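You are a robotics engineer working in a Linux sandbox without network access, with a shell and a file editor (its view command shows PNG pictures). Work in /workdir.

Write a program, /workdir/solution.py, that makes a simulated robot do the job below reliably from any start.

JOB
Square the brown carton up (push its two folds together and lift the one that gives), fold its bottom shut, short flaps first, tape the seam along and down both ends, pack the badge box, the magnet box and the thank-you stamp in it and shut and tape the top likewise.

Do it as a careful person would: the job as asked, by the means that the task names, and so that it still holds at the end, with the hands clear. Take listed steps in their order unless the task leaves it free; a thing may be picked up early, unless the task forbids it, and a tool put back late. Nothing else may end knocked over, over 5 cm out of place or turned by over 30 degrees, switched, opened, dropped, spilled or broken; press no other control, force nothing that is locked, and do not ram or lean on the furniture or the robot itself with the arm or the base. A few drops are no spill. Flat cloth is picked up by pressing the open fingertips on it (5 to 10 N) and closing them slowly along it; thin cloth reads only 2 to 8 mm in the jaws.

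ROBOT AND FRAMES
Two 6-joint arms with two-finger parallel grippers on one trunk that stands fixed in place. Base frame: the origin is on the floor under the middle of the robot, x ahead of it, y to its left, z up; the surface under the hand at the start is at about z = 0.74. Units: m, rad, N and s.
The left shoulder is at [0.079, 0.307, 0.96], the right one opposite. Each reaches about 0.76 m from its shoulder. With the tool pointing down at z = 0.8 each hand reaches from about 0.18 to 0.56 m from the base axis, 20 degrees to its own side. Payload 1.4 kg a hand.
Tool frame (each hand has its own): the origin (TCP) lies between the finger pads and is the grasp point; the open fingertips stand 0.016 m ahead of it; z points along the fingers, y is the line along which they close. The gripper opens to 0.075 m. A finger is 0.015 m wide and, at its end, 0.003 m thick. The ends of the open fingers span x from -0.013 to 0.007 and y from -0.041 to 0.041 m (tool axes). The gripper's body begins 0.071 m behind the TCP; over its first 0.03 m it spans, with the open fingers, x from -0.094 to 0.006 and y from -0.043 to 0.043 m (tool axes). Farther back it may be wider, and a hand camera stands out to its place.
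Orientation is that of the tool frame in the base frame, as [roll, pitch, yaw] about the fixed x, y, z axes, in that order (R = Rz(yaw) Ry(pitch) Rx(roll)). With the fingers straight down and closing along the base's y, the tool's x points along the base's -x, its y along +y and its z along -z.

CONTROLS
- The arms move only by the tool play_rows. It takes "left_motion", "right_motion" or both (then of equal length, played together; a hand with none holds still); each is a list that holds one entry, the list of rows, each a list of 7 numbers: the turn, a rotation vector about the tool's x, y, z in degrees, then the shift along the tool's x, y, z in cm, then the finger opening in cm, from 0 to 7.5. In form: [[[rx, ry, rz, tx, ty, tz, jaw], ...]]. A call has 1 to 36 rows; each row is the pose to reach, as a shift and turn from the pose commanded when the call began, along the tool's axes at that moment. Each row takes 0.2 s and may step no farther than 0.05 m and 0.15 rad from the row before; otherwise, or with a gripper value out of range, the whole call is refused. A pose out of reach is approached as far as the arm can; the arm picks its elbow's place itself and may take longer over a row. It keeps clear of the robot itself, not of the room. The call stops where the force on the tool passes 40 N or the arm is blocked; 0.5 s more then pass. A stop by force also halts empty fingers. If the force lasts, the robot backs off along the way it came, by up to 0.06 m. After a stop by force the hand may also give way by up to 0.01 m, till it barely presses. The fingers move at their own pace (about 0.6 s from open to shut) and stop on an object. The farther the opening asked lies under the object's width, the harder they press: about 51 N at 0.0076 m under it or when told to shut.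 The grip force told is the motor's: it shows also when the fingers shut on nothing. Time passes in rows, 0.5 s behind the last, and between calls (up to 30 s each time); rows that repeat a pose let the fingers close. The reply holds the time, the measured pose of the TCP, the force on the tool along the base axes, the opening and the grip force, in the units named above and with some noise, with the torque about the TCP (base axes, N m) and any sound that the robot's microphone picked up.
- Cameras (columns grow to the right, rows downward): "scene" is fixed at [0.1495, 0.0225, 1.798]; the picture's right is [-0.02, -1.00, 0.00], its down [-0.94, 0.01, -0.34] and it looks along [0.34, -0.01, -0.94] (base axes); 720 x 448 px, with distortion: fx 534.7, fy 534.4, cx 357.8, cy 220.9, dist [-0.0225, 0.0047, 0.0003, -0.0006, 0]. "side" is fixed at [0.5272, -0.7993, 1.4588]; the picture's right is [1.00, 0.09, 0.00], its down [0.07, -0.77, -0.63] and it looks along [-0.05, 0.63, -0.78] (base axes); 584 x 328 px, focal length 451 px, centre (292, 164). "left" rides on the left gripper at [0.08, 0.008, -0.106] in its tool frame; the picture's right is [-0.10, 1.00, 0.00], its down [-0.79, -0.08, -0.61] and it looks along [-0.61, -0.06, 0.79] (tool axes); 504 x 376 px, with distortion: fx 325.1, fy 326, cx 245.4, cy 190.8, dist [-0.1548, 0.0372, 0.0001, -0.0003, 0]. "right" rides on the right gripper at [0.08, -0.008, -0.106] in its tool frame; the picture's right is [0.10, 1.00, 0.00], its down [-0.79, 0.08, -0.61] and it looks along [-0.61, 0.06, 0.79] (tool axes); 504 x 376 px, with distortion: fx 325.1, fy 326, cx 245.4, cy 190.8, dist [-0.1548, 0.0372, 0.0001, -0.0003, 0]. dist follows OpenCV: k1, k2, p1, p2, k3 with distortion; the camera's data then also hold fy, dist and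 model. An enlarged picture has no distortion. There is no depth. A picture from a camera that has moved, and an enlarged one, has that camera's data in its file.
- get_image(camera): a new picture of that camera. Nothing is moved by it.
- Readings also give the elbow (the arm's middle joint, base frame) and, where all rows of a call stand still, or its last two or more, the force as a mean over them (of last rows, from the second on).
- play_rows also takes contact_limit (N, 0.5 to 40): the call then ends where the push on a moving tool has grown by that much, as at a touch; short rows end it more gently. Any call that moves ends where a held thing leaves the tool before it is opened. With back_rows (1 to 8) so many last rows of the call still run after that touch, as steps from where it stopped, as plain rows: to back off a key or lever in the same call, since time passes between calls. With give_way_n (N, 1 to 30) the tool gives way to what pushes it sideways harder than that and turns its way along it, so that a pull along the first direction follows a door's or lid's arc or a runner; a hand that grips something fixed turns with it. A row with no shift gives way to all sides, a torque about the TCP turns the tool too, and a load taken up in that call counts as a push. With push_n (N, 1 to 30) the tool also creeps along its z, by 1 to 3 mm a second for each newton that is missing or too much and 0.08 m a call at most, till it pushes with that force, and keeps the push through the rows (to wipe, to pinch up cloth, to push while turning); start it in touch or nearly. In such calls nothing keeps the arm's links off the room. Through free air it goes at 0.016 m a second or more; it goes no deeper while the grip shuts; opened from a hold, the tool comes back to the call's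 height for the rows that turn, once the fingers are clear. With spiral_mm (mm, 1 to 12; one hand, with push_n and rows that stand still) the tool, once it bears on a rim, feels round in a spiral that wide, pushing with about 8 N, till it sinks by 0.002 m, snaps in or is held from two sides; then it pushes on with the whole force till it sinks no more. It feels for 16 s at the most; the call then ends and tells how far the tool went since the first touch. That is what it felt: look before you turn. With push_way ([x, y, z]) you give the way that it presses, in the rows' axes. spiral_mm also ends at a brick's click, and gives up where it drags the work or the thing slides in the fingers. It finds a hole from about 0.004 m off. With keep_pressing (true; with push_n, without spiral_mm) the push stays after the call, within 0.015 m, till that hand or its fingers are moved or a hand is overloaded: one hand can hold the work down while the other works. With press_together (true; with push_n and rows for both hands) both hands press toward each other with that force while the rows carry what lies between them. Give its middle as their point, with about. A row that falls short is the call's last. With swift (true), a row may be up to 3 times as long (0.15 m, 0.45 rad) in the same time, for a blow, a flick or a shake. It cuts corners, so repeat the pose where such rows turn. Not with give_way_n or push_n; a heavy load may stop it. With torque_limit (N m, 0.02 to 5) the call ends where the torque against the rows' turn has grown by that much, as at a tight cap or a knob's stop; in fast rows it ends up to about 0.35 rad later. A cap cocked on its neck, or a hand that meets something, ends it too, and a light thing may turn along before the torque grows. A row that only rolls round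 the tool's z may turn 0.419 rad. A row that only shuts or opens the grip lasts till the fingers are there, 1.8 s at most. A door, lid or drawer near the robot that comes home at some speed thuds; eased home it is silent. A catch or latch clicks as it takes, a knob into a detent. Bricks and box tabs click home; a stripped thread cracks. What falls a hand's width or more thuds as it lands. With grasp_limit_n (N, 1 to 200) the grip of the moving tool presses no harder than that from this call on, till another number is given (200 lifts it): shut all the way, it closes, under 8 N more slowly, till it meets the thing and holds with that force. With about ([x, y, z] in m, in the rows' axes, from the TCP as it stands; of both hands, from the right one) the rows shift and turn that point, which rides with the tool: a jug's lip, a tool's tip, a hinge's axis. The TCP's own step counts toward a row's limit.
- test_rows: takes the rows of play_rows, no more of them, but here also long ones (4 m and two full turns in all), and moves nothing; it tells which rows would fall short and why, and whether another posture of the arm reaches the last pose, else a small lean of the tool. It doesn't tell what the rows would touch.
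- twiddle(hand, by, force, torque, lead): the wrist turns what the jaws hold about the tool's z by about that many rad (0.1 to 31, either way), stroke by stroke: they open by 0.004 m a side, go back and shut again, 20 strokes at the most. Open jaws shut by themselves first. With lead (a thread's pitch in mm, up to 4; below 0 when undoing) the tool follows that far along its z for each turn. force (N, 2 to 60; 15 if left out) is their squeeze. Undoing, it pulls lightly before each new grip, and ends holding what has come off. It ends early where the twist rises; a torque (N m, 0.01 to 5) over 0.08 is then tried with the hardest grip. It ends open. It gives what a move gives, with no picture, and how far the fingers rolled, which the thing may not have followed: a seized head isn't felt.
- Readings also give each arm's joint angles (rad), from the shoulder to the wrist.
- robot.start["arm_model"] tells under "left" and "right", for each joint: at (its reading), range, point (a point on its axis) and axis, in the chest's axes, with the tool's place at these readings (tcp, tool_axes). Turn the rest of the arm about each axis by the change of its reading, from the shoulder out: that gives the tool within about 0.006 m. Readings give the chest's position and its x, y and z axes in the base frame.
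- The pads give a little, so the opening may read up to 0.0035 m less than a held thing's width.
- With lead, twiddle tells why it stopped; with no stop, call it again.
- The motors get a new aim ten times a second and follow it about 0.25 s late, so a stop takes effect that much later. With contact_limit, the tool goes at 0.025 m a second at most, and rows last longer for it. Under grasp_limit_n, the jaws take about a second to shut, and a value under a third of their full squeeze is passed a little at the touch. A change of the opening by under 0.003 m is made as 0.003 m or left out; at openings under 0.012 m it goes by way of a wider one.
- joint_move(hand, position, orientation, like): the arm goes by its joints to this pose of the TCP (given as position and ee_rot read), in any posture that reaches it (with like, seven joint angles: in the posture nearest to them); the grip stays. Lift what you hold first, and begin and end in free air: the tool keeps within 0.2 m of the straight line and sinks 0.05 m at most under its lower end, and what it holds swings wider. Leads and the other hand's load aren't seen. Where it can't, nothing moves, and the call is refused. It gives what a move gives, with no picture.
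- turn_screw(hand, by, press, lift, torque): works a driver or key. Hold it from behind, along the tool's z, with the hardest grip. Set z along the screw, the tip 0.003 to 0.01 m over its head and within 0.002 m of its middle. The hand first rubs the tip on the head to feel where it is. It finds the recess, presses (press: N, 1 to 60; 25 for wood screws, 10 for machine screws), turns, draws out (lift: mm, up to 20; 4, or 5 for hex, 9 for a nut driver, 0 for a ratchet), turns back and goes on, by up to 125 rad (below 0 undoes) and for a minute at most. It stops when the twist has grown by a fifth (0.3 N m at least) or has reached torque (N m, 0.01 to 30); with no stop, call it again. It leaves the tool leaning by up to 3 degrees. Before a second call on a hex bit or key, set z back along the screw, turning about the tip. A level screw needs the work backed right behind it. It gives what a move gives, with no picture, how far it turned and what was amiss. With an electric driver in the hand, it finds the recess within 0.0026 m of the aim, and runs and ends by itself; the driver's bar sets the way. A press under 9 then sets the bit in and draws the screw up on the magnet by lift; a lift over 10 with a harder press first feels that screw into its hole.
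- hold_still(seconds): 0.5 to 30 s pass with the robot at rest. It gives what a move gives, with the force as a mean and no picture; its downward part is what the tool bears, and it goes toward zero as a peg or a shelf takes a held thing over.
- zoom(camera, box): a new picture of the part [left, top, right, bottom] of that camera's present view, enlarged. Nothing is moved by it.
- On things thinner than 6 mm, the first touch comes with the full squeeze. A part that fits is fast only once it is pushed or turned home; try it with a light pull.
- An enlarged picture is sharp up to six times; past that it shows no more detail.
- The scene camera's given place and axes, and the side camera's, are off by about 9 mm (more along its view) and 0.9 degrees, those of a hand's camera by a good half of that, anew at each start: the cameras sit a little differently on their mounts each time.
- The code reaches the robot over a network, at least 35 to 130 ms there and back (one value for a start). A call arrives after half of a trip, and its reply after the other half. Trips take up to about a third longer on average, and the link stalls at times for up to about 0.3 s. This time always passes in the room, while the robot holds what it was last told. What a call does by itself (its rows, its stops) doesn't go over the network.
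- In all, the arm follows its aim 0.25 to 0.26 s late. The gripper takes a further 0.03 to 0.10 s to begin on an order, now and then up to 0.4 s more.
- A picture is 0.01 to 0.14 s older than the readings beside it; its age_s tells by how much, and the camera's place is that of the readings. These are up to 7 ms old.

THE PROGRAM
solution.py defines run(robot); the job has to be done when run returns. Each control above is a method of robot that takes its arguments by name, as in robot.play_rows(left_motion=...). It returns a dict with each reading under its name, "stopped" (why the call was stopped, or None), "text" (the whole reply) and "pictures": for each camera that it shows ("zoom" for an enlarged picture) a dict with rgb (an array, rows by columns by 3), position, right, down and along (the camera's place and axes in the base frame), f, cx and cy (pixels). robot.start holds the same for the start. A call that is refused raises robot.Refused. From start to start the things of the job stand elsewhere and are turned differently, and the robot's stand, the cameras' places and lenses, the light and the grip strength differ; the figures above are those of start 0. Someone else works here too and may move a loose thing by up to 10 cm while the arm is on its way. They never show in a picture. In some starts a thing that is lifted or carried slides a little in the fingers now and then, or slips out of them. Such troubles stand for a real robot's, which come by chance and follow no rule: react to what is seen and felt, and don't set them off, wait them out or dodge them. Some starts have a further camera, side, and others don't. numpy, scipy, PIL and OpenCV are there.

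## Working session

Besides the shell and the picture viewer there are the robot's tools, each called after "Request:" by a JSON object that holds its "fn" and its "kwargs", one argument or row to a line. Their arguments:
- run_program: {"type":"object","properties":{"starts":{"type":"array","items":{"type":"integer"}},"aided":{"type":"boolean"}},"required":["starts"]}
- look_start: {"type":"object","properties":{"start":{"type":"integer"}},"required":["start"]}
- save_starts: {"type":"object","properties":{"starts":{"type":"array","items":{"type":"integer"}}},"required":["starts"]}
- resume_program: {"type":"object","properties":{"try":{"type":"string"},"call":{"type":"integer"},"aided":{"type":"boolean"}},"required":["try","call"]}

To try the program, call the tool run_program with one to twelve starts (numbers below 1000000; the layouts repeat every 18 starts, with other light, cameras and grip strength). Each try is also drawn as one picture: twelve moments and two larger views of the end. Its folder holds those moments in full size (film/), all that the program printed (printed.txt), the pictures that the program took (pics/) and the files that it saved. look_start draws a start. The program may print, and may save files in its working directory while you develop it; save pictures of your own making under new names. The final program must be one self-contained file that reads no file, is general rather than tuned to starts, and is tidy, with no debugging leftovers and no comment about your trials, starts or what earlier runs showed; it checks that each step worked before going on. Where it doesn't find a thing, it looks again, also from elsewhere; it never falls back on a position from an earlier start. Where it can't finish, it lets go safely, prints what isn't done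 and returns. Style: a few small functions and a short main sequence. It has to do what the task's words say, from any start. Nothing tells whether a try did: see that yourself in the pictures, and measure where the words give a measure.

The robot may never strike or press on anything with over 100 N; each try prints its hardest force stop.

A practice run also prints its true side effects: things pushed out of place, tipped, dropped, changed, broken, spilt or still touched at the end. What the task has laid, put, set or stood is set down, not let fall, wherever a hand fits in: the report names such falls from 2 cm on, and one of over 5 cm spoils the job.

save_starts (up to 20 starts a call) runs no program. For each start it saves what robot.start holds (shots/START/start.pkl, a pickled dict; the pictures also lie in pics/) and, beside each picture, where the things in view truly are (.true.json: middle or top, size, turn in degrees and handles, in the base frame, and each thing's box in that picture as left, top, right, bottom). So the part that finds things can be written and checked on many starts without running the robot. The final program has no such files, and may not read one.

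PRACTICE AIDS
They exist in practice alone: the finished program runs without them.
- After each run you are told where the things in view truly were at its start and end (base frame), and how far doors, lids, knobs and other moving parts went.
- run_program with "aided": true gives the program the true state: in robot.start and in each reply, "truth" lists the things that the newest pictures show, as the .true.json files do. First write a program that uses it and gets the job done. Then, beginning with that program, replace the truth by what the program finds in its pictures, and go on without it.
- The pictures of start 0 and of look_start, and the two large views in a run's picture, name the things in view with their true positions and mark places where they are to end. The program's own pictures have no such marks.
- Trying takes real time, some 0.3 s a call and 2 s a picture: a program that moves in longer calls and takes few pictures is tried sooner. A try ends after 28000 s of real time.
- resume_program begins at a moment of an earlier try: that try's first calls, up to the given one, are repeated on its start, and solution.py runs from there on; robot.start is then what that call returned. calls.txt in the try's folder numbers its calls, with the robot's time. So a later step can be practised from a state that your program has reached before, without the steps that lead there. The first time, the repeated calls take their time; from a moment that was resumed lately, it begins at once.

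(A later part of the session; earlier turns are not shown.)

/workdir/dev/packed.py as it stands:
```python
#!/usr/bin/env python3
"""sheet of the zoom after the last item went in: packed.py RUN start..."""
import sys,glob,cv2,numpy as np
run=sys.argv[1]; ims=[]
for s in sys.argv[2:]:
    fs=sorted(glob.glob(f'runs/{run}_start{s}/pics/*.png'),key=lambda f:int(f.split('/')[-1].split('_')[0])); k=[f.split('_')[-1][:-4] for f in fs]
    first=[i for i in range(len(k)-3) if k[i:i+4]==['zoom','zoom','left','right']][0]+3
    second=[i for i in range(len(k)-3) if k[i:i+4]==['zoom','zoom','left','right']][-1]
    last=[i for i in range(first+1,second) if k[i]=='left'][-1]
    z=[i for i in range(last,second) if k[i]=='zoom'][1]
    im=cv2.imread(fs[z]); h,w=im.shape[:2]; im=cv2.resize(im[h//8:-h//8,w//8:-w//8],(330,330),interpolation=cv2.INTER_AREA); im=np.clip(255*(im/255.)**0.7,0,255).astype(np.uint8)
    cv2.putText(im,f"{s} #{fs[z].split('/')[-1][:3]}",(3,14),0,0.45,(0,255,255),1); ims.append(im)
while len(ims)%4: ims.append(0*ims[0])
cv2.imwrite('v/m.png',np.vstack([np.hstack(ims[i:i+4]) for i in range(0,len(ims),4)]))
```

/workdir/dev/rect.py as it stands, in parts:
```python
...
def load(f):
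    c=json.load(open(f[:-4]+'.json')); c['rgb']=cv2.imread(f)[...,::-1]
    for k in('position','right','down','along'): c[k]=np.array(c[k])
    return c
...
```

Request:
{"fn": "run_program", "kwargs": {
  "starts": [126,127,128,129,130,131,132,133,134,135,136,137]
}}

```text
start 126: the program ran to its end; ended at 955 s after 588 calls; force stops 0; side effects: none; picture: runs/154_start126/film.png
truly, at the start (base frame, m): brown carton middle [0.447, -0.207, 0.742], turned -91.0 degrees; badge box middle [0.318, 0.043, 0.755], turned 7.0 degrees; brown carton inside top [0.403, -0.206, 0.818], turned -91.0 degrees; magnet box middle [0.606, -0.003, 0.757], turned 60.0 degrees; thank-you stamp middle [0.43, -0.009, 0.752], turned -129.0 degrees; brown carton back bottom flap middle [0.356, -0.356, 0.751], turned to 0.0 degrees (shut 90.0, open 0.0); brown carton right bottom flap middle [0.36, -0.391, 0.744], turned to -0.0 degrees (shut 90.0, open 0.0); brown carton back wall middle [0.445, -0.357, 0.751], turned to 178.0 degrees (shut 90.0, open 0.0); brown carton front bottom flap middle [0.358, -0.206, 0.742], turned to 0.0 degrees (shut 90.0, open 0.0); brown carton right wall middle [0.445, -0.392, 0.744], turned to 2.0 degrees (shut 90.0, open 0.0); brown carton left bottom flap middle [0.363, -0.171, 0.748], turned to 0.0 degrees (shut 90.0, open 0.0); brown carton left wall middle [0.448, -0.172, 0.748], turned to 2.0 degrees (shut 90.0, open 0.0); brown carton back top flap middle [0.534, -0.358, 0.751], turned to 0.0 degrees (shut 90.0, open 0.0); brown carton front top flap middle [0.536, -0.208, 0.742], turned to 0.0 degrees (shut 90.0, open 0.0); brown carton left top flap middle [0.533, -0.173, 0.748], turned to 0.0 degrees (shut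 90.0, open 0.0); teal tape gun middle [0.487, -0.532, 0.769], turned -9.0 degrees
truly, at the end (base frame, m): brown carton middle [0.35, 0.032, 0.792], turned 21.0 degrees; badge box middle [0.38, -0.008, 0.761], turned 25.0 degrees; magnet box middle [0.4, -0.065, 0.763], turned 21.0 degrees; thank-you stamp middle [0.379, -0.012, 0.788], turned -159.0 degrees; brown carton left top flap middle [0.311, -0.064, 0.835], turned to 96.1 degrees (shut 90.0, open 0.0); brown carton back top flap middle [0.397, -0.074, 0.843], turned to 90.5 degrees (shut 90.0, open 0.0); brown carton left wall middle [0.276, -0.079, 0.792], turned to 87.4 degrees (shut 90.0, open 0.0); brown carton back wall middle [0.411, -0.11, 0.792], turned to 92.6 degrees (shut 90.0, open 0.0); teal tape gun middle [0.489, -0.539, 0.769], turned -7.0 degrees; brown carton front top flap middle [0.364, -0.004, 0.843], turned to 90.5 degrees (shut 90.0, open 0.0); brown carton left bottom flap middle [0.311, -0.064, 0.749], turned to 94.9 degrees (shut 90.0, open 0.0)
truly, parts that move: brown carton back bottom flap turns from 90 (shut) to 0 (open) degrees: 0 at the start, -20.1 to 90.5 on the way, 90 at the end; brown carton right bottom flap turns from 90 (shut) to 0 (open) degrees: -0 at the start, -0 to 165.3 on the way, 89.7 at the end; brown carton back wall turns from 90 (shut) to 0 (open) degrees: 178 at the start, 45 to 178 on the way, 92.6 at the end; brown carton front bottom flap turns from 90 (shut) to 0 (open) degrees: 0 at the start, 0 to 90.7 on the way, 90 at the end; brown carton right wall turns from 90 (shut) to 0 (open) degrees: 2 at the start, 2 to 135 on the way, 87.4 at the end; brown carton left bottom flap turns from 90 (shut) to 0 (open) degrees: 0 at the start, 0 to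 168.3 on the way, 94.9 at the end; brown carton left wall turns from 90 (shut) to 0 (open) degrees: 2 at the start, 2 to 135 on the way, 87.4 at the end; brown carton back top flap turns from 90 (shut) to 0 (open) degrees: 0 at the start, -1 to 90.6 on the way, 90.5 at the end
clear_table: the thank-you stamp is not in the fingers
clear_table: stopped in row 7 (left hand): the held thing left the tool; the commanded pose is now the measured one
The carton is packed and taped shut.

start 127: the program ran to its end; ended at 1510 s after 837 calls; force stops 0; side effects: none; picture: runs/154_start127/film.png
truly, at the start (base frame, m): brown carton middle [0.357, -0.127, 0.742], turned -89.0 degrees; badge box middle [0.262, 0.081, 0.755], turned 151.0 degrees; brown carton inside top [0.312, -0.127, 0.818], turned -89.0 degrees; magnet box middle [0.373, 0.115, 0.757], turned -135.0 degrees; thank-you stamp middle [0.578, -0.041, 0.752], turned -154.0 degrees; brown carton left bottom flap middle [0.271, -0.092, 0.748], turned to 0.0 degrees (shut 90.0, open 0.0); brown carton left wall middle [0.356, -0.092, 0.748], turned to 2.0 degrees (shut 90.0, open 0.0); brown carton back bottom flap middle [0.269, -0.277, 0.751], turned to 0.0 degrees (shut 90.0, open 0.0); brown carton front bottom flap middle [0.268, -0.128, 0.742], turned to 0.0 degrees (shut 90.0, open 0.0); brown carton back wall middle [0.358, -0.277, 0.751], turned to 178.0 degrees (shut 90.0, open 0.0); brown carton right bottom flap middle [0.274, -0.313, 0.744], turned to -0.0 degrees (shut 90.0, open 0.0); brown carton right wall middle [0.358, -0.312, 0.744], turned to 2.0 degrees (shut 90.0, open 0.0); brown carton left top flap middle [0.441, -0.091, 0.748], turned to 0.0 degrees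 (shut 90.0, open 0.0); brown carton back top flap middle [0.447, -0.276, 0.751], turned to 0.0 degrees (shut 90.0, open 0.0); brown carton front top flap middle [0.445, -0.126, 0.742], turned to 0.0 degrees (shut 90.0, open 0.0)
truly, at the end (base frame, m): brown carton middle [0.362, 0.027, 0.792], turned 19.0 degrees; badge box middle [0.388, -0.016, 0.761], turned -156.0 degrees; brown carton inside top [0.387, -0.045, 0.748], turned 19.0 degrees; magnet box middle [0.41, -0.072, 0.763], turned -161.0 degrees; thank-you stamp middle [0.392, -0.018, 0.788], turned -160.0 degrees; brown carton left top flap middle [0.319, -0.067, 0.834], turned to 97.0 degrees (shut 90.0, open 0.0); brown carton back top flap middle [0.405, -0.079, 0.843], turned to 90.5 degrees (shut 90.0, open 0.0); brown carton back wall middle [0.418, -0.116, 0.792], turned to 92.6 degrees (shut 90.0, open 0.0); brown carton left wall middle [0.284, -0.081, 0.792], turned to 87.4 degrees (shut 90.0, open 0.0); teal tape gun middle [0.477, -0.606, 0.769], turned 20.0 degrees; brown carton front top flap middle [0.374, -0.009, 0.843], turned to 90.5 degrees (shut 90.0, open 0.0); brown carton left bottom flap middle [0.319, -0.067, 0.749], turned to 95.6 degrees (shut 90.0, open 0.0)
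truly, parts that move: brown carton left bottom flap turns from 90 (shut) to 0 (open) degrees: 0 at the start, 0 to 169.2 on the way, 95.6 at the end; brown carton left wall turns from 90 (shut) to 0 (open) degrees: 2 at the start, 2 to 135 on the way, 87.4 at the end; brown carton back bottom flap turns from 90 (shut) to 0 (open) degrees: 0 at the start, -23.3 to 90.6 on the way, 90 at the end; brown carton front bottom flap turns from 90 (shut) to 0 (open) degrees: 0 at the start, -1.4 to 90.6 on the way, 90 at the end; brown carton back wall turns from 90 (shut) to 0 (open) degrees: 178 at the start, 45 to 178 on the way, 92.6 at the end; brown carton right bottom flap turns from 90 (shut) to 0 (open) degrees: -0 at the start, -0 to 168.9 on the way, 89.7 at the end; brown carton right wall turns from 90 (shut) to 0 (open) degrees: 2 at the start, 2 to 135 on the way, 87.4 at the end; brown carton left top flap turns from 90 (shut) to 0 (open) degrees: 0 at the start, 0 to 168.2 on the way, 97 at the end
tape: the roller does not follow the carton
tape: stopped in row 8 (right hand): the held thing left the tool; the commanded pose is now the measured one
The carton is packed and taped shut.

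start 128: the program ran to its end; ended at 1737 s after 974 calls; force stops 0; side effects: none; picture: runs/154_start128/film.png
truly, at the start (base frame, m): brown carton middle [0.365, -0.061, 0.742], turned -92.0 degrees; badge box middle [0.228, 0.263, 0.755], turned -136.0 degrees; brown carton inside top [0.321, -0.06, 0.818], turned -92.0 degrees; magnet box middle [0.398, 0.148, 0.757], turned -85.0 degrees; thank-you stamp middle [0.436, 0.236, 0.752], turned -2.0 degrees; brown carton front bottom flap middle [0.276, -0.058, 0.742], turned to 0.0 degrees (shut 90.0, open 0.0); brown carton left bottom flap middle [0.282, -0.023, 0.748], turned to 0.0 degrees (shut 90.0, open 0.0); brown carton back bottom flap middle [0.271, -0.208, 0.751], turned to 0.0 degrees (shut 90.0, open 0.0); brown carton left wall middle [0.366, -0.026, 0.748], turned to 2.0 degrees (shut 90.0, open 0.0); brown carton back wall middle [0.359, -0.211, 0.751], turned to 178.0 degrees (shut 90.0, open 0.0); brown carton right bottom flap middle [0.273, -0.243, 0.744], turned to -0.0 degrees (shut 90.0, open 0.0); brown carton right wall middle [0.358, -0.246, 0.744], turned to 2.0 degrees (shut 90.0, open 0.0); brown carton front top flap middle [0.454, -0.065, 0.742], turned to 0.0 degrees (shut 90.0, open 0.0); brown carton left top flap middle [0.451, -0.029, 0.748], turned to 0.0 degrees (shut 90.0, open 0.0); brown carton back top flap middle [0.448, -0.215, 0.751], turned to 0.0 degrees (shut 90.0, open 0.0); brown carton right top flap middle [0.443, -0.249, 0.744], turned to -0.0 degrees (shut 90.0, open 0.0)
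truly, at the end (base frame, m): brown carton middle [0.347, 0.027, 0.792], turned 18.0 degrees; badge box middle [0.37, -0.016, 0.76], turned -159.0 degrees; brown carton inside top [0.371, -0.046, 0.748], turned 18.0 degrees; magnet box middle [0.391, -0.072, 0.763], turned 20.0 degrees; thank-you stamp middle [0.369, -0.018, 0.788], turned 18.0 degrees; teal tape gun middle [0.448, -0.492, 0.769], turned 12.0 degrees; brown carton left top flap middle [0.304, -0.067, 0.835], turned to 95.8 degrees (shut 90.0, open 0.0); brown carton back top flap middle [0.389, -0.081, 0.843], turned to 90.5 degrees (shut 90.0, open 0.0); brown carton back wall middle [0.401, -0.117, 0.792], turned to 92.6 degrees (shut 90.0, open 0.0); brown carton left wall middle [0.268, -0.08, 0.792], turned to 87.4 degrees (shut 90.0, open 0.0); brown carton front top flap middle [0.359, -0.009, 0.843], turned to 90.4 degrees (shut 90.0, open 0.0); brown carton left bottom flap middle [0.304, -0.067, 0.747], turned to 92.6 degrees (shut 90.0, open 0.0)
truly, parts that move: brown carton front bottom flap turns from 90 (shut) to 0 (open) degrees: 0 at the start, -1.5 to 90.6 on the way, 90 at the end; brown carton left bottom flap turns from 90 (shut) to 0 (open) degrees: 0 at the start, 0 to 168.4 on the way, 92.6 at the end; brown carton back bottom flap turns from 90 (shut) to 0 (open) degrees: 0 at the start, -23.6 to 90.5 on the way, 90 at the end; brown carton left wall turns from 90 (shut) to 0 (open) degrees: 2 at the start, 2 to 135 on the way, 87.4 at the end; brown carton back wall turns from 90 (shut) to 0 (open) degrees: 178 at the start, 45 to 178 on the way, 92.6 at the end; brown carton right bottom flap turns from 90 (shut) to 0 (open) degrees: -0 at the start, -0 to 172 on the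 way, 89.7 at the end; brown carton right wall turns from 90 (shut) to 0 (open) degrees: 2 at the start, 2 to 135 on the way, 87.4 at the end; brown carton front top flap turns from 90 (shut) to 0 (open) degrees: 0 at the start, -1 to 90.5 on the way, 90.4 at the end
clear_table: the thank-you stamp is not in the fingers
clear_table: stopped in row 6 (left hand): the held thing left the tool; the commanded pose is now the measured one
tape: stopped in row 5 (right hand): the held thing left the tool; the commanded pose is now the measured one
tape: stopped in row 5 (right hand): the held thing left the tool; the commanded pose is now the measured one
tape: stopped in row 9 (right hand): the held thing left the tool; the commanded pose is now the measured one
The carton is packed and taped shut.

start 129: the program ran to its end; ended at 859 s after 529 calls; force stops 0; side effects: none; picture: runs/154_start129/film.png
truly, at the start (base frame, m): badge box middle [0.222, -0.019, 0.755], turned 176.0 degrees; brown carton inside top [0.354, -0.199, 0.818], turned -87.0 degrees; magnet box middle [0.536, -0.042, 0.757], turned -45.0 degrees; thank-you stamp middle [0.417, 0.077, 0.752], turned -50.0 degrees; brown carton back bottom flap middle [0.318, -0.351, 0.751], turned to 0.0 degrees (shut 90.0, open 0.0); brown carton back wall middle [0.407, -0.346, 0.751], turned to 178.0 degrees (shut 90.0, open 0.0); brown carton right bottom flap middle [0.324, -0.386, 0.744], turned to -0.0 degrees (shut 90.0, open 0.0); brown carton front bottom flap middle [0.309, -0.202, 0.742], turned to 0.0 degrees (shut 90.0, open 0.0); brown carton left bottom flap middle [0.311, -0.166, 0.748], turned to 0.0 degrees (shut 90.0, open 0.0); brown carton left wall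 middle [0.396, -0.161, 0.748], turned to 2.0 degrees (shut 90.0, open 0.0); brown carton back top flap middle [0.496, -0.341, 0.751], turned to 0.0 degrees (shut 90.0, open 0.0); brown carton front top flap middle [0.487, -0.191, 0.742], turned to 0.0 degrees (shut 90.0, open 0.0); brown carton left top flap middle [0.481, -0.156, 0.748], turned to 0.0 degrees (shut 90.0, open 0.0); leaflet middle [0.642, -0.381, 0.873], turned -87.0 degrees; teal tape gun middle [0.329, -0.584, 0.769], turned 15.0 degrees
truly, at the end (base frame, m): brown carton middle [0.361, 0.03, 0.792], turned 17.0 degrees; badge box middle [0.384, -0.011, 0.761], turned -157.0 degrees; brown carton inside top [0.383, -0.043, 0.748], turned 17.0 degrees; magnet box middle [0.404, -0.071, 0.763], turned 18.0 degrees; thank-you stamp middle [0.387, -0.017, 0.788], turned 17.0 degrees; teal tape gun middle [0.323, -0.585, 0.769], turned 14.0 degrees; brown carton left top flap middle [0.315, -0.062, 0.835], turned to 95.7 degrees (shut 90.0, open 0.0); brown carton back top flap middle [0.401, -0.078, 0.843], turned to 90.5 degrees (shut 90.0, open 0.0); brown carton back wall middle [0.412, -0.114, 0.792], turned to 92.6 degrees (shut 90.0, open 0.0); brown carton left wall middle [0.279, -0.075, 0.792], turned to 87.4 degrees (shut 90.0, open 0.0); leaflet middle [0.642, -0.381, 0.873], turned -87.0 degrees; brown carton front top flap middle [0.372, -0.006, 0.843], turned to 90.4 degrees (shut 90.0, open 0.0); brown carton left bottom flap middle [0.315, -0.062, 0.747], turned to 92.5 degrees (shut 90.0, open 0.0)
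truly, parts that move: brown carton back bottom flap turns from 90 (shut) to 0 (open) degrees: 0 at the start, -22.5 to 90.5 on the way, 90 at the end; brown carton back wall turns from 90 (shut) to 0 (open) degrees: 178 at the start, 45 to 178 on the way, 92.6 at the end; brown carton right bottom flap turns from 90 (shut) to 0 (open) degrees: -0 at the start, -0 to 168 on the way, 89.7 at the end; brown carton front bottom flap turns from 90 (shut) to 0 (open) degrees: 0 at the start, 0 to 90.6 on the way, 90 at the end; brown carton left bottom flap turns from 90 (shut) to 0 (open) degrees: 0 at the start, -0.1 to 172 on the way, 92.5 at the end; brown carton left wall turns from 90 (shut) to 0 (open) degrees: 2 at the start, 2 to 135 on the way, 87.4 at the end; brown carton back top flap turns from 90 (shut) to 0 (open) degrees: 0 at the start, -0.5 to 90.5 on the way, 90.5 at the end; brown carton front top flap turns from 90 (shut) to 0 (open) degrees: 0 at the start, -1 to 90.5 on the way, 90.4 at the end
The carton is packed and taped shut.

start 130: the program ran to its end; ended at 811 s after 515 calls; force stops 0; side effects: none; picture: runs/154_start130/film.png
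truly, at the start (base frame, m): brown carton middle [0.392, -0.045, 0.742], turned -72.0 degrees; badge box middle [0.529, 0.114, 0.755], turned -4.0 degrees; brown carton inside top [0.35, -0.059, 0.818], turned -72.0 degrees; magnet box middle [0.347, 0.152, 0.757], turned -2.0 degrees; thank-you stamp middle [0.393, 0.279, 0.752], turned 84.0 degrees; brown carton front bottom flap middle [0.307, -0.072, 0.742], turned to 0.0 degrees (shut 90.0, open 0.0); brown carton left bottom flap middle [0.3, -0.037, 0.748], turned to 0.0 degrees (shut 90.0, open 0.0); brown carton back bottom flap middle [0.353, -0.215, 0.751], turned to 0.0 degrees (shut 90.0, open 0.0); brown carton left wall middle [0.381, -0.012, 0.748], turned to 2.0 degrees (shut 90.0, open 0.0); brown carton back wall middle [0.438, -0.188, 0.751], turned to 178.0 degrees (shut 90.0, open 0.0); brown carton left top flap middle [0.462, 0.014, 0.748], turned to 0.0 degrees (shut 90.0, open 0.0); brown carton front top flap middle [0.477, -0.018, 0.742], turned to 0.0 degrees (shut 90.0, open 0.0); brown carton back top flap middle [0.522, -0.161, 0.751], turned to 0.0 degrees (shut 90.0, open 0.0); teal tape gun middle [0.397, -0.436, 0.769], turned 2.0 degrees; leaflet middle [0.705, -0.039, 0.873], turned -91.0 degrees
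truly, at the end (base frame, m): brown carton middle [0.363, 0.034, 0.792], turned 19.0 degrees; badge box middle [0.391, -0.008, 0.761], turned 23.0 degrees; brown carton inside top [0.389, -0.039, 0.748], turned 19.0 degrees; magnet box middle [0.41, -0.065, 0.763], turned 20.0 degrees; thank-you stamp middle [0.391, -0.01, 0.788], turned 20.0 degrees; teal tape gun middle [0.392, -0.438, 0.769], turned 2.0 degrees; brown carton left top flap middle [0.322, -0.061, 0.836], turned to 95.4 degrees (shut 90.0, open 0.0); brown carton back top flap middle [0.408, -0.073, 0.843], turned to 90.5 degrees (shut 90.0, open 0.0); brown carton back wall middle [0.421, -0.109, 0.792], turned to 92.6 degrees (shut 90.0, open 0.0); brown carton left wall middle [0.287, -0.075, 0.792], turned to 87.4 degrees (shut 90.0, open 0.0); brown carton front top flap middle [0.376, -0.002, 0.843], turned to 90.4 degrees (shut 90.0, open 0.0); brown carton left bottom flap middle [0.322, -0.061, 0.748], turned to 93.8 degrees (shut 90.0, open 0.0)
truly, parts that move: brown carton front bottom flap turns from 90 (shut) to 0 (open) degrees: 0 at the start, -1.5 to 90.6 on the way, 90 at the end; brown carton left bottom flap turns from 90 (shut) to 0 (open) degrees: 0 at the start, 0 to 165.5 on the way, 93.8 at the end; brown carton back bottom flap turns from 90 (shut) to 0 (open) degrees: 0 at the start, -21 to 90.6 on the way, 90 at the end; brown carton left wall turns from 90 (shut) to 0 (open) degrees: 2 at the start, 2 to 135 on the way, 87.4 at the end; brown carton back wall turns from 90 (shut) to 0 (open) degrees: 178 at the start, 45 to 178 on the way, 92.6 at the end; brown carton left top flap turns from 90 (shut) to 0 (open) degrees: 0 at the start, 0 to 166.1 on the way, 95.4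 at the end; brown carton front top flap turns from 90 (shut) to 0 (open) degrees: 0 at the start, -1 to 90.4 on the way, 90.4 at the end; brown carton back top flap turns from 90 (shut) to 0 (open) degrees: 0 at the start, -0.9 to 90.5 on the way, 90.5 at the end
The carton is packed and taped shut.

start 131: the program ran to its end; ended at 1413 s after 796 calls; force stops 0; side effects: none; picture: runs/154_start131/film.png
truly, at the start (base frame, m): badge box middle [0.568, 0.063, 0.755], turned -179.0 degrees; brown carton inside top [0.39, -0.209, 0.818], turned -117.0 degrees; magnet box middle [0.428, 0.013, 0.757], turned 23.0 degrees; thank-you stamp middle [0.595, -0.097, 0.752], turned -149.0 degrees; brown carton back bottom flap middle [0.283, -0.323, 0.751], turned to 0.0 degrees (shut 90.0, open 0.0); brown carton front bottom flap middle [0.35, -0.189, 0.742], turned to 0.0 degrees (shut 90.0, open 0.0); brown carton left bottom flap middle [0.37, -0.16, 0.748], turned to 0.0 degrees (shut 90.0, open 0.0); brown carton back wall middle [0.362, -0.363, 0.751], turned to 178.0 degrees (shut 90.0, open 0.0); brown carton right bottom flap middle [0.27, -0.356, 0.744], turned to -0.0 degrees (shut 90.0, open 0.0); brown carton left wall middle [0.446, -0.198, 0.748], turned to 2.0 degrees (shut 90.0, open 0.0); brown carton right wall middle [0.346, -0.395, 0.744], turned to 2.0 degrees (shut 90.0, open 0.0); brown carton back top flap middle [0.441, -0.403, 0.751], turned to 0.0 degrees (shut 90.0, open 0.0); brown carton front top flap middle [0.509, -0.27, 0.742], turned to 0.0 degrees (shut 90.0, open 0.0); brown carton left top flap middle [0.521, -0.237, 0.748], turned to 0.0 degrees (shut 90.0, open 0.0); brown carton right top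 flap middle [0.421, -0.433, 0.744], turned to -0.0 degrees (shut 90.0, open 0.0)
truly, at the end (base frame, m): brown carton middle [0.365, 0.033, 0.792], turned 19.0 degrees; badge box middle [0.387, -0.008, 0.76], turned -156.0 degrees; brown carton inside top [0.389, -0.039, 0.748], turned 19.0 degrees; magnet box middle [0.408, -0.067, 0.765], turned 19.0 degrees; thank-you stamp middle [0.391, -0.013, 0.788], turned -161.0 degrees; brown carton left top flap middle [0.322, -0.061, 0.835], turned to 96.4 degrees (shut 90.0, open 0.0); brown carton back top flap middle [0.408, -0.074, 0.843], turned to 90.6 degrees (shut 90.0, open 0.0); brown carton left wall middle [0.287, -0.075, 0.792], turned to 87.4 degrees (shut 90.0, open 0.0); brown carton back wall middle [0.421, -0.11, 0.792], turned to 92.6 degrees (shut 90.0, open 0.0); brown carton front top flap middle [0.377, -0.003, 0.843], turned to 90.5 degrees (shut 90.0, open 0.0)
truly, parts that move: brown carton back bottom flap turns from 90 (shut) to 0 (open) degrees: 0 at the start, -20.7 to 90.5 on the way, 90 at the end; brown carton front bottom flap turns from 90 (shut) to 0 (open) degrees: 0 at the start, -0.6 to 90.5 on the way, 90 at the end; brown carton left bottom flap turns from 90 (shut) to 0 (open) degrees: 0 at the start, 0 to 165 on the way, 89.7 at the end; brown carton back wall turns from 90 (shut) to 0 (open) degrees: 178 at the start, 45 to 178 on the way, 92.6 at the end; brown carton right bottom flap turns from 90 (shut) to 0 (open) degrees: -0 at the start, -0 to 164.3 on the way, 89.7 at the end; brown carton left wall turns from 90 (shut) to 0 (open) degrees: 2 at the start, 2 to 135 on the way, 87.4 at the end; brown carton right wall turns from 90 (shut) to 0 (open) degrees: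 2 at the start, 2 to 135 on the way, 87.4 at the end; brown carton back top flap turns from 90 (shut) to 0 (open) degrees: 0 at the start, -1.1 to 90.6 on the way, 90.6 at the end
tape: stopped in row 7 (right hand): the held thing left the tool; the commanded pose is now the measured one
tape: stopped in row 8 (right hand): the held thing left the tool; the commanded pose is now the measured one
The carton is packed and taped shut.

start 132: the program ran to its end; ended at 1217 s after 702 calls; force stops 0; side effects: none; picture: runs/154_start132/film.png
truly, at the start (base frame, m): brown carton middle [0.393, -0.212, 0.742], turned -94.0 degrees; badge box middle [0.285, 0.066, 0.755], turned 67.0 degrees; brown carton inside top [0.348, -0.209, 0.818], turned -94.0 degrees; magnet box middle [0.387, 0.064, 0.757], turned 105.0 degrees; thank-you stamp middle [0.496, 0.074, 0.752], turned -113.0 degrees; brown carton left bottom flap middle [0.31, -0.171, 0.748], turned to 0.0 degrees (shut 90.0, open 0.0); brown carton front bottom flap middle [0.304, -0.206, 0.742], turned to 0.0 degrees (shut 90.0, open 0.0); brown carton left wall middle [0.395, -0.177, 0.748], turned to 2.0 degrees (shut 90.0, open 0.0); brown carton back bottom flap middle [0.294, -0.355, 0.751], turned to 0.0 degrees (shut 90.0, open 0.0); brown carton back wall middle [0.383, -0.361, 0.751], turned to 178.0 degrees (shut 90.0, open 0.0); brown carton left top flap middle [0.48, -0.182, 0.748], turned to 0.0 degrees (shut 90.0, open 0.0); brown carton front top flap middle [0.481, -0.218, 0.742], turned to 0.0 degrees (shut 90.0, open 0.0); brown carton back top flap middle [0.471, -0.367, 0.751], turned to 0.0 degrees (shut 90.0, open 0.0); teal tape gun middle [0.404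, -0.586, 0.769], turned 10.0 degrees; leaflet middle [0.749, -0.25, 0.873], turned -90.0 degrees
truly, at the end (base frame, m): brown carton middle [0.353, 0.038, 0.792], turned 20.0 degrees; badge box middle [0.385, -0.002, 0.761], turned 21.0 degrees; brown carton inside top [0.38, -0.034, 0.748], turned 20.0 degrees; magnet box middle [0.406, -0.058, 0.763], turned -159.0 degrees; thank-you stamp middle [0.381, -0.003, 0.788], turned -159.0 degrees; teal tape gun middle [0.399, -0.587, 0.769], turned 11.0 degrees; brown carton left top flap middle [0.313, -0.057, 0.836], turned to 94.9 degrees (shut 90.0, open 0.0); brown carton back top flap middle [0.399, -0.068, 0.843], turned to 90.5 degrees (shut 90.0, open 0.0); brown carton left wall middle [0.278, -0.072, 0.792], turned to 87.5 degrees (shut 90.0, open 0.0); brown carton back wall middle [0.413, -0.103, 0.792], turned to 92.5 degrees (shut 90.0, open 0.0); brown carton front top flap middle [0.366, 0.002, 0.843], turned to 90.4 degrees (shut 90.0, open 0.0)
truly, parts that move: brown carton left bottom flap turns from 90 (shut) to 0 (open) degrees: 0 at the start, 0 to 163.7 on the way, 93.6 at the end; brown carton front bottom flap turns from 90 (shut) to 0 (open) degrees: 0 at the start, -1.5 to 90.5 on the way, 90 at the end; brown carton left wall turns from 90 (shut) to 0 (open) degrees: 2 at the start, 2 to 135 on the way, 87.5 at the end; brown carton back bottom flap turns from 90 (shut) to 0 (open) degrees: 0 at the start, -20.9 to 90.5 on the way, 90 at the end; brown carton back wall turns from 90 (shut) to 0 (open) degrees: 178 at the start, 45 to 178 on the way, 92.5 at the end; brown carton left top flap turns from 90 (shut) to 0 (open) degrees: 0 at the start, 0 to 162.4 on the way, 94.9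 at the end; brown carton front top flap turns from 90 (shut) to 0 (open) degrees: 0 at the start, -1.9 to 90.4 on the way, 90.4 at the end; brown carton back top flap turns from 90 (shut) to 0 (open) degrees: 0 at the start, -2.1 to 90.6 on the way, 90.5 at the end
tape: stopped in row 1 (right hand): the held thing left the tool; the commanded pose is now the measured one
The carton is packed and taped shut.

start 133: the program ran to its end; ended at 1074 s after 632 calls; force stops 0; side effects: none; picture: runs/154_start133/film.png
truly, at the start (base frame, m): badge box middle [0.475, 0.119, 0.755], turned -116.0 degrees; brown carton inside top [0.466, -0.071, 0.818], turned -108.0 degrees; magnet box middle [0.32, 0.097, 0.757], turned 96.0 degrees; thank-you stamp middle [0.527, 0.254, 0.752], turned -36.0 degrees; brown carton back bottom flap middle [0.377, -0.2, 0.751], turned to 0.0 degrees (shut 90.0, open 0.0); brown carton left bottom flap middle [0.439, -0.025, 0.748], turned to 0.0 degrees (shut 90.0, open 0.0); brown carton front bottom flap middle [0.424, -0.057, 0.742], turned to 0.0 degrees (shut 90.0, open 0.0); brown carton left wall middle [0.519, -0.052, 0.748], turned to 2.0 degrees (shut 90.0, open 0.0); brown carton back wall middle [0.462, -0.227, 0.751], turned to 178.0 degrees (shut 90.0, open 0.0); brown carton left top flap middle [0.6, -0.078, 0.748], turned to 0.0 degrees (shut 90.0, open 0.0); brown carton back top flap middle [0.546, -0.255, 0.751], turned to 0.0 degrees (shut 90.0, open 0.0); brown carton front top flap middle [0.593, -0.112, 0.742], turned to 0.0 degrees (shut 90.0, open 0.0)
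truly, at the end (base frame, m): brown carton middle [0.36, 0.026, 0.792], turned 20.0 degrees; badge box middle [0.384, -0.016, 0.76], turned -157.0 degrees; brown carton inside top [0.386, -0.046, 0.748], turned 20.0 degrees; magnet box middle [0.409, -0.073, 0.763], turned -160.0 degrees; thank-you stamp middle [0.385, -0.018, 0.788], turned 20.0 degrees; teal tape gun middle [0.406, -0.529, 0.769], turned 26.0 degrees; brown carton left top flap middle [0.319, -0.068, 0.836], turned to 94.2 degrees (shut 90.0, open 0.0); brown carton back top flap middle [0.405, -0.08, 0.843], turned to 90.5 degrees (shut 90.0, open 0.0); brown carton left wall middle [0.284, -0.083, 0.792], turned to 87.4 degrees (shut 90.0, open 0.0); brown carton back wall middle [0.418, -0.116, 0.792], turned to 92.6 degrees (shut 90.0, open 0.0); brown carton front top flap middle [0.373, -0.01, 0.843], turned to 90.4 degrees (shut 90.0, open 0.0); brown carton left bottom flap middle [0.319, -0.068, 0.746], turned to 90.9 degrees (shut 90.0, open 0.0)
truly, parts that move: brown carton back bottom flap turns from 90 (shut) to 0 (open) degrees: 0 at the start, -20.1 to 90.4 on the way, 90 at the end; brown carton left bottom flap turns from 90 (shut) to 0 (open) degrees: 0 at the start, 0 to 165.4 on the way, 90.9 at the end; brown carton front bottom flap turns from 90 (shut) to 0 (open) degrees: 0 at the start, -1.5 to 90.4 on the way, 90 at the end; brown carton left wall turns from 90 (shut) to 0 (open) degrees: 2 at the start, 2 to 135 on the way, 87.4 at the end; brown carton back wall turns from 90 (shut) to 0 (open) degrees: 178 at the start, 45 to 178 on the way, 92.6 at the end; brown carton left top flap turns from 90 (shut) to 0 (open) degrees: 0 at the start, 0 to 162.2 on the way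, 94.2 at the end; brown carton back top flap turns from 90 (shut) to 0 (open) degrees: 0 at the start, -1.3 to 90.5 on the way, 90.5 at the end; brown carton front top flap turns from 90 (shut) to 0 (open) degrees: 0 at the start, -0.9 to 90.4 on the way, 90.4 at the end
tape: stopped in row 6 (right hand): the held thing left the tool; the commanded pose is now the measured one
pack: stopped in row 5 (left hand): the held thing left the tool; the commanded pose is now the measured one
The carton is packed and taped shut.

start 134: the program ran to its end; ended at 825 s after 533 calls; force stops 0; side effects: none; picture: runs/154_start134/film.png
truly, at the start (base frame, m): brown carton middle [0.396, -0.049, 0.742], turned -75.0 degrees; badge box middle [0.437, 0.274, 0.755], turned -1.0 degrees; brown carton inside top [0.353, -0.06, 0.818], turned -75.0 degrees; magnet box middle [0.332, 0.185, 0.757], turned -15.0 degrees; thank-you stamp middle [0.47, 0.141, 0.752], turned -20.0 degrees; brown carton left bottom flap middle [0.305, -0.037, 0.748], turned to 0.0 degrees (shut 90.0, open 0.0); brown carton front bottom flap middle [0.31, -0.072, 0.742], turned to 0.0 degrees (shut 90.0, open 0.0); brown carton left wall middle [0.387, -0.015, 0.748], turned to 2.0 degrees (shut 90.0, open 0.0); brown carton back bottom flap middle [0.349, -0.216, 0.751], turned to 0.0 degrees (shut 90.0, open 0.0); brown carton back wall middle [0.435, -0.193, 0.751], turned to 178.0 degrees (shut 90.0, open 0.0); brown carton right bottom flap middle [0.362, -0.249, 0.744], turned to -0.0 degrees (shut 90.0, open 0.0); brown carton left top flap middle [0.469, 0.007, 0.748], turned to 0.0 degrees (shut 90.0, open 0.0); brown carton front top flap middle [0.482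, -0.026, 0.742], turned to 0.0 degrees (shut 90.0, open 0.0); brown carton back top flap middle [0.521, -0.17, 0.751], turned to 0.0 degrees (shut 90.0, open 0.0); teal tape gun middle [0.378, -0.427, 0.769], turned 25.0 degrees
truly, at the end (base frame, m): brown carton middle [0.361, 0.023, 0.792], turned 18.0 degrees; badge box middle [0.386, -0.019, 0.761], turned 23.0 degrees; brown carton inside top [0.385, -0.05, 0.748], turned 18.0 degrees; magnet box middle [0.407, -0.076, 0.763], turned 17.0 degrees; thank-you stamp middle [0.392, -0.026, 0.788], turned 19.0 degrees; teal tape gun middle [0.384, -0.424, 0.769], turned 26.0 degrees; brown carton left top flap middle [0.317, -0.071, 0.835], turned to 96.2 degrees (shut 90.0, open 0.0); brown carton back top flap middle [0.403, -0.085, 0.843], turned to 90.5 degrees (shut 90.0, open 0.0); brown carton back wall middle [0.415, -0.121, 0.792], turned to 92.6 degrees (shut 90.0, open 0.0); brown carton left wall middle [0.282, -0.084, 0.792], turned to 87.4 degrees (shut 90.0, open 0.0); brown carton front top flap middle [0.373, -0.014, 0.843], turned to 90.5 degrees (shut 90.0, open 0.0); brown carton left bottom flap middle [0.317, -0.071, 0.749], turned to 94.5 degrees (shut 90.0, open 0.0)
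truly, parts that move: brown carton left bottom flap turns from 90 (shut) to 0 (open) degrees: 0 at the start, 0 to 168.4 on the way, 94.5 at the end; brown carton front bottom flap turns from 90 (shut) to 0 (open) degrees: 0 at the start, -1.4 to 90.5 on the way, 90 at the end; brown carton left wall turns from 90 (shut) to 0 (open) degrees: 2 at the start, 2 to 135 on the way, 87.4 at the end; brown carton back bottom flap turns from 90 (shut) to 0 (open) degrees: 0 at the start, -22.8 to 90.5 on the way, 90 at the end; brown carton back wall turns from 90 (shut) to 0 (open) degrees: 178 at the start, 45 to 178 on the way, 92.6 at the end; brown carton right bottom flap turns from 90 (shut) to 0 (open) degrees: -0 at the start, -0 to 168.1 on the way, 89.7 at the end; brown carton left top flap turns from 90 (shut) to 0 (open) degrees: 0 at the start, 0 to 166.4 on the way, 96.2 at the end; brown carton front top flap turns from 90 (shut) to 0 (open) degrees: 0 at the start, -0.9 to 90.5 on the way, 90.5 at the end
The carton is packed and taped shut.

start 135: the program ran to its end; ended at 780 s after 486 calls; force stops 0; side effects: none; picture: runs/154_start135/film.png
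truly, at the start (base frame, m): brown carton middle [0.307, -0.124, 0.742], turned -80.0 degrees; badge box middle [0.369, 0.185, 0.755], turned 85.0 degrees; brown carton inside top [0.264, -0.132, 0.818], turned -80.0 degrees; magnet box middle [0.422, 0.069, 0.757], turned -109.0 degrees; thank-you stamp middle [0.566, 0.084, 0.752], turned 137.0 degrees; brown carton back wall middle [0.334, -0.271, 0.751], turned to 178.0 degrees (shut 90.0, open 0.0); brown carton back top flap middle [0.421, -0.256, 0.751], turned to 0.0 degrees (shut 90.0, open 0.0); brown carton front top flap middle [0.395, -0.108, 0.742], turned to 0.0 degrees (shut 90.0, open 0.0); brown carton left wall middle [0.301, -0.089, 0.748], turned to 2.0 degrees (shut 90.0, open 0.0); brown carton left top flap middle [0.385, -0.074, 0.748], turned to 0.0 degrees (shut 90.0, open 0.0); brown carton back bottom flap middle [0.247, -0.287, 0.751], turned to 0.0 degrees (shut 90.0, open 0.0); brown carton front bottom flap middle [0.22, -0.14, 0.742], turned to 0.0 degrees (shut 90.0, open 0.0); brown carton left bottom flap middle [0.218, -0.104, 0.748], turned to 0.0 degrees (shut 90.0, open 0.0); teal tape gun middle [0.456, -0.505, 0.769], turned 28.0 degrees; leaflet middle [0.751, -0.069, 0.873], turned -91.0 degrees
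truly, at the end (base frame, m): brown carton middle [0.36, 0.033, 0.792], turned 19.0 degrees; badge box middle [0.386, -0.01, 0.761], turned 24.0 degrees; brown carton inside top [0.385, -0.039, 0.748], turned 19.0 degrees; magnet box middle [0.407, -0.066, 0.763], turned -160.0 degrees; thank-you stamp middle [0.383, -0.012, 0.788], turned -160.0 degrees; teal tape gun middle [0.454, -0.512, 0.769], turned 27.0 degrees; brown carton left top flap middle [0.318, -0.061, 0.835], turned to 96.5 degrees (shut 90.0, open 0.0); brown carton back top flap middle [0.404, -0.073, 0.843], turned to 90.5 degrees (shut 90.0, open 0.0); brown carton back wall middle [0.417, -0.109, 0.792], turned to 92.6 degrees (shut 90.0, open 0.0); brown carton left wall middle [0.283, -0.076, 0.792], turned to 87.4 degrees (shut 90.0, open 0.0); brown carton front top flap middle [0.372, -0.003, 0.843], turned to 90.5 degrees (shut 90.0, open 0.0); brown carton left bottom flap middle [0.318, -0.061, 0.75], turned to 95.8 degrees (shut 90.0, open 0.0)
truly, parts that move: brown carton back wall turns from 90 (shut) to 0 (open) degrees: 178 at the start, 45 to 178 on the way, 92.6 at the end; brown carton back top flap turns from 90 (shut) to 0 (open) degrees: 0 at the start, -2.5 to 90.6 on the way, 90.5 at the end; brown carton front top flap turns from 90 (shut) to 0 (open) degrees: 0 at the start, -0.6 to 90.5 on the way, 90.5 at the end; brown carton left wall turns from 90 (shut) to 0 (open) degrees: 2 at the start, 2 to 135 on the way, 87.4 at the end; brown carton left top flap turns from 90 (shut) to 0 (open) degrees: 0 at the start, 0 to 167.3 on the way, 96.5 at the end; brown carton back bottom flap turns from 90 (shut) to 0 (open) degrees: 0 at the start, -20.9 to 90.6 on the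 way, 90 at the end; brown carton front bottom flap turns from 90 (shut) to 0 (open) degrees: 0 at the start, -0.9 to 90.6 on the way, 90 at the end; brown carton left bottom flap turns from 90 (shut) to 0 (open) degrees: 0 at the start, 0 to 170.4 on the way, 95.8 at the end
The carton is packed and taped shut.

start 136: the program ran to its end; ended at 838 s after 522 calls; force stops 0; side effects: none; picture: runs/154_start136/film.png
truly, at the start (base frame, m): brown carton middle [0.362, 0.053, 0.742], turned -65.0 degrees; badge box middle [0.246, 0.251, 0.755], turned 80.0 degrees; brown carton inside top [0.321, 0.034, 0.818], turned -65.0 degrees; magnet box middle [0.365, 0.293, 0.757], turned 99.0 degrees; thank-you stamp middle [0.577, 0.172, 0.752], turned -45.0 degrees; brown carton front bottom flap middle [0.281, 0.016, 0.742], turned to 0.0 degrees (shut 90.0, open 0.0); brown carton left bottom flap middle [0.27, 0.049, 0.748], turned to 0.0 degrees (shut 90.0, open 0.0); brown carton back bottom flap middle [0.345, -0.12, 0.751], turned to 0.0 degrees (shut 90.0, open 0.0); brown carton left wall middle [0.347, 0.085, 0.748], turned to 2.0 degrees (shut 90.0, open 0.0); brown carton back wall middle [0.425, -0.083, 0.751], turned to 178.0 degrees (shut 90.0, open 0.0); brown carton right bottom flap middle [0.363, -0.15, 0.744], turned to -0.0 degrees (shut 90.0, open 0.0); brown carton left top flap middle [0.424, 0.121, 0.748], turned to 0.0 degrees (shut 90.0, open 0.0); brown carton front top flap middle [0.442, 0.091, 0.742], turned to 0.0 degrees (shut 90.0, open 0.0); brown carton back top flap middle [0.506, -0.045, 0.751], turned to 0.0 degrees (shut 90.0, open 0.0); teal tape gun middle [0.409, -0.388, 0.769], turned 14.0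 degrees
truly, at the end (base frame, m): brown carton middle [0.367, 0.027, 0.792], turned 20.0 degrees; badge box middle [0.391, -0.015, 0.76], turned 25.0 degrees; brown carton inside top [0.394, -0.045, 0.748], turned 20.0 degrees; magnet box middle [0.416, -0.07, 0.763], turned -159.0 degrees; thank-you stamp middle [0.393, -0.017, 0.788], turned 21.0 degrees; teal tape gun middle [0.416, -0.394, 0.769], turned 15.0 degrees; brown carton left top flap middle [0.327, -0.068, 0.834], turned to 97.8 degrees (shut 90.0, open 0.0); brown carton back top flap middle [0.413, -0.079, 0.843], turned to 90.6 degrees (shut 90.0, open 0.0); brown carton left wall middle [0.292, -0.083, 0.792], turned to 87.4 degrees (shut 90.0, open 0.0); brown carton back wall middle [0.427, -0.115, 0.792], turned to 92.6 degrees (shut 90.0, open 0.0); brown carton front top flap middle [0.38, -0.009, 0.843], turned to 90.5 degrees (shut 90.0, open 0.0); brown carton left bottom flap middle [0.327, -0.068, 0.746], turned to 90.7 degrees (shut 90.0, open 0.0)
truly, parts that move: brown carton front bottom flap turns from 90 (shut) to 0 (open) degrees: 0 at the start, -1.5 to 90.4 on the way, 90 at the end; brown carton left bottom flap turns from 90 (shut) to 0 (open) degrees: 0 at the start, -0.1 to 165 on the way, 90.7 at the end; brown carton back bottom flap turns from 90 (shut) to 0 (open) degrees: 0 at the start, -20.3 to 90.4 on the way, 90 at the end; brown carton left wall turns from 90 (shut) to 0 (open) degrees: 2 at the start, 2 to 135 on the way, 87.4 at the end; brown carton back wall turns from 90 (shut) to 0 (open) degrees: 178 at the start, 45 to 178 on the way, 92.6 at the end; brown carton right bottom flap turns from 90 (shut) to 0 (open) degrees: -0 at the start, -0 to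 164.6 on the way, 89.7 at the end; brown carton left top flap turns from 90 (shut) to 0 (open) degrees: 0 at the start, 0 to 167.4 on the way, 97.8 at the end; brown carton front top flap turns from 90 (shut) to 0 (open) degrees: 0 at the start, -1.1 to 90.5 on the way, 90.5 at the end
The carton is packed and taped shut.

start 137: the program ran to its end; ended at 786 s after 494 calls; force stops 0; side effects: none; picture: runs/154_start137/film.png
truly, at the start (base frame, m): brown carton middle [0.303, -0.123, 0.742], turned -87.0 degrees; badge box middle [0.312, 0.106, 0.755], turned -67.0 degrees; brown carton inside top [0.258, -0.126, 0.818], turned -87.0 degrees; magnet box middle [0.463, 0.123, 0.757], turned 70.0 degrees; thank-you stamp middle [0.556, 0.092, 0.752], turned 66.0 degrees; brown carton back wall middle [0.31, -0.273, 0.751], turned to 178.0 degrees (shut 90.0, open 0.0); brown carton back top flap middle [0.399, -0.269, 0.751], turned to 0.0 degrees (shut 90.0, open 0.0); brown carton front top flap middle [0.392, -0.119, 0.742], turned to 0.0 degrees (shut 90.0, open 0.0); brown carton back bottom flap middle [0.222, -0.278, 0.751], turned to 0.0 degrees (shut 90.0, open 0.0); brown carton left wall middle [0.301, -0.088, 0.748], turned to 2.0 degrees (shut 90.0, open 0.0); brown carton left top flap middle [0.386, -0.084, 0.748], turned to 0.0 degrees (shut 90.0, open 0.0); brown carton front bottom flap middle [0.214, -0.128, 0.742], turned to 0.0 degrees (shut 90.0, open 0.0); brown carton left bottom flap middle [0.216, -0.093, 0.748], turned to 0.0 degrees (shut 90.0, open 0.0); teal tape gun middle [0.46, -0.541, 0.769], turned -5.0 degrees
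truly, at the end (base frame, m): brown carton middle [0.37, 0.024, 0.792], turned 19.0 degrees; badge box middle [0.394, -0.018, 0.761], turned 23.0 degrees; brown carton inside top [0.395, -0.048, 0.748], turned 19.0 degrees; magnet box middle [0.415, -0.076, 0.765], turned 20.0 degrees; thank-you stamp middle [0.395, -0.022, 0.788], turned 20.0 degrees; brown carton left top flap middle [0.328, -0.07, 0.836], turned to 95.3 degrees (shut 90.0, open 0.0); teal tape gun middle [0.457, -0.544, 0.769], turned -6.0 degrees; brown carton back top flap middle [0.414, -0.083, 0.843], turned to 90.6 degrees (shut 90.0, open 0.0); brown carton back wall middle [0.426, -0.119, 0.792], turned to 92.6 degrees (shut 90.0, open 0.0); brown carton left wall middle [0.292, -0.084, 0.792], turned to 87.4 degrees (shut 90.0, open 0.0); brown carton front top flap middle [0.382, -0.012, 0.843], turned to 90.4 degrees (shut 90.0, open 0.0); brown carton left bottom flap middle [0.328, -0.07, 0.745], turned to 89.7 degrees (shut 90.0, open 0.0)
truly, parts that move: brown carton back wall turns from 90 (shut) to 0 (open) degrees: 178 at the start, 45 to 178 on the way, 92.6 at the end; brown carton back top flap turns from 90 (shut) to 0 (open) degrees: 0 at the start, -1.5 to 90.6 on the way, 90.6 at the end; brown carton front top flap turns from 90 (shut) to 0 (open) degrees: 0 at the start, -1.3 to 90.4 on the way, 90.4 at the end; brown carton back bottom flap turns from 90 (shut) to 0 (open) degrees: 0 at the start, -21.9 to 90.6 on the way, 90 at the end; brown carton left wall turns from 90 (shut) to 0 (open) degrees: 2 at the start, 2 to 135 on the way, 87.4 at the end; brown carton left top flap turns from 90 (shut) to 0 (open) degrees: 0 at the start, 0 to 164.4 on the way, 95.3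 at the end; brown carton front bottom flap turns from 90 (shut) to 0 (open) degrees: 0 at the start, -1.4 to 90.5 on the way, 90 at the end; brown carton left bottom flap turns from 90 (shut) to 0 (open) degrees: 0 at the start, -0.3 to 170.4 on the way, 89.7 at the end
The carton is packed and taped shut.
```

```bash
cd /workdir && cat dev/ends.py; python3 dev/ends.py 154 126 127 128 129 130 131 && cp v/m.png v/e1.png; python3 dev/ends.py 154 132 133 134 135 136 137 && cp v/m.png v/e2.png; python3 dev/packed.py 154 126 127 128 129 130 131 132 133 134 135 136 137 && cp v/m.png v/e3.png; python3 - <<'E'
import pickle
L=pickle.load(open('dev/lay.pkl','rb'))
for s in (127,128,131,133):
    l=L[s%18]
    print(s,{k:(v['centre'],v['yaw']) if isinstance(v,dict) else v for k,v in l.items() if 'gun' in k} if isinstance(l,dict) else l)
E
```

```text
#!/usr/bin/env python3
"""sheet of the check_tape pictures: ends.py RUN start..."""
import sys,glob,re,cv2,numpy as np
run=sys.argv[1]; rows=[]
for s in sys.argv[2:]:
    fs=sorted(glob.glob(f'runs/{run}_start{s}/pics/*.png'),key=lambda f:int(f.split('/')[-1].split('_')[0])); k=[f.split('_')[-1][:-4] for f in fs]
    idx=[i for i in range(len(k)-3) if k[i:i+4]==['zoom','zoom','left','right']]
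    row=[]
    for i in (idx[0],idx[-1]) if idx else ():
        for j in (1,2,3):
            im=cv2.imread(fs[i+j]); im=cv2.resize(im,(260,260) if j==1 else (330,260),interpolation=cv2.INTER_AREA)
            cv2.putText(im,f"{s} #{fs[i+j].split('/')[-1][:3]} n{len(idx)}",(3,14),0,0.45,(0,255,255),1); row.append(im)
    rows.append(np.hstack(row))
cv2.imwrite('v/m.png',np.vstack(rows))
127 {'teal tape gun': ([0.479, -0.595, 0.769], 20.0)}
128 {}
131 {'teal tape gun': ([0.556, -0.662, 0.769], 19.0)}
133 {}
```

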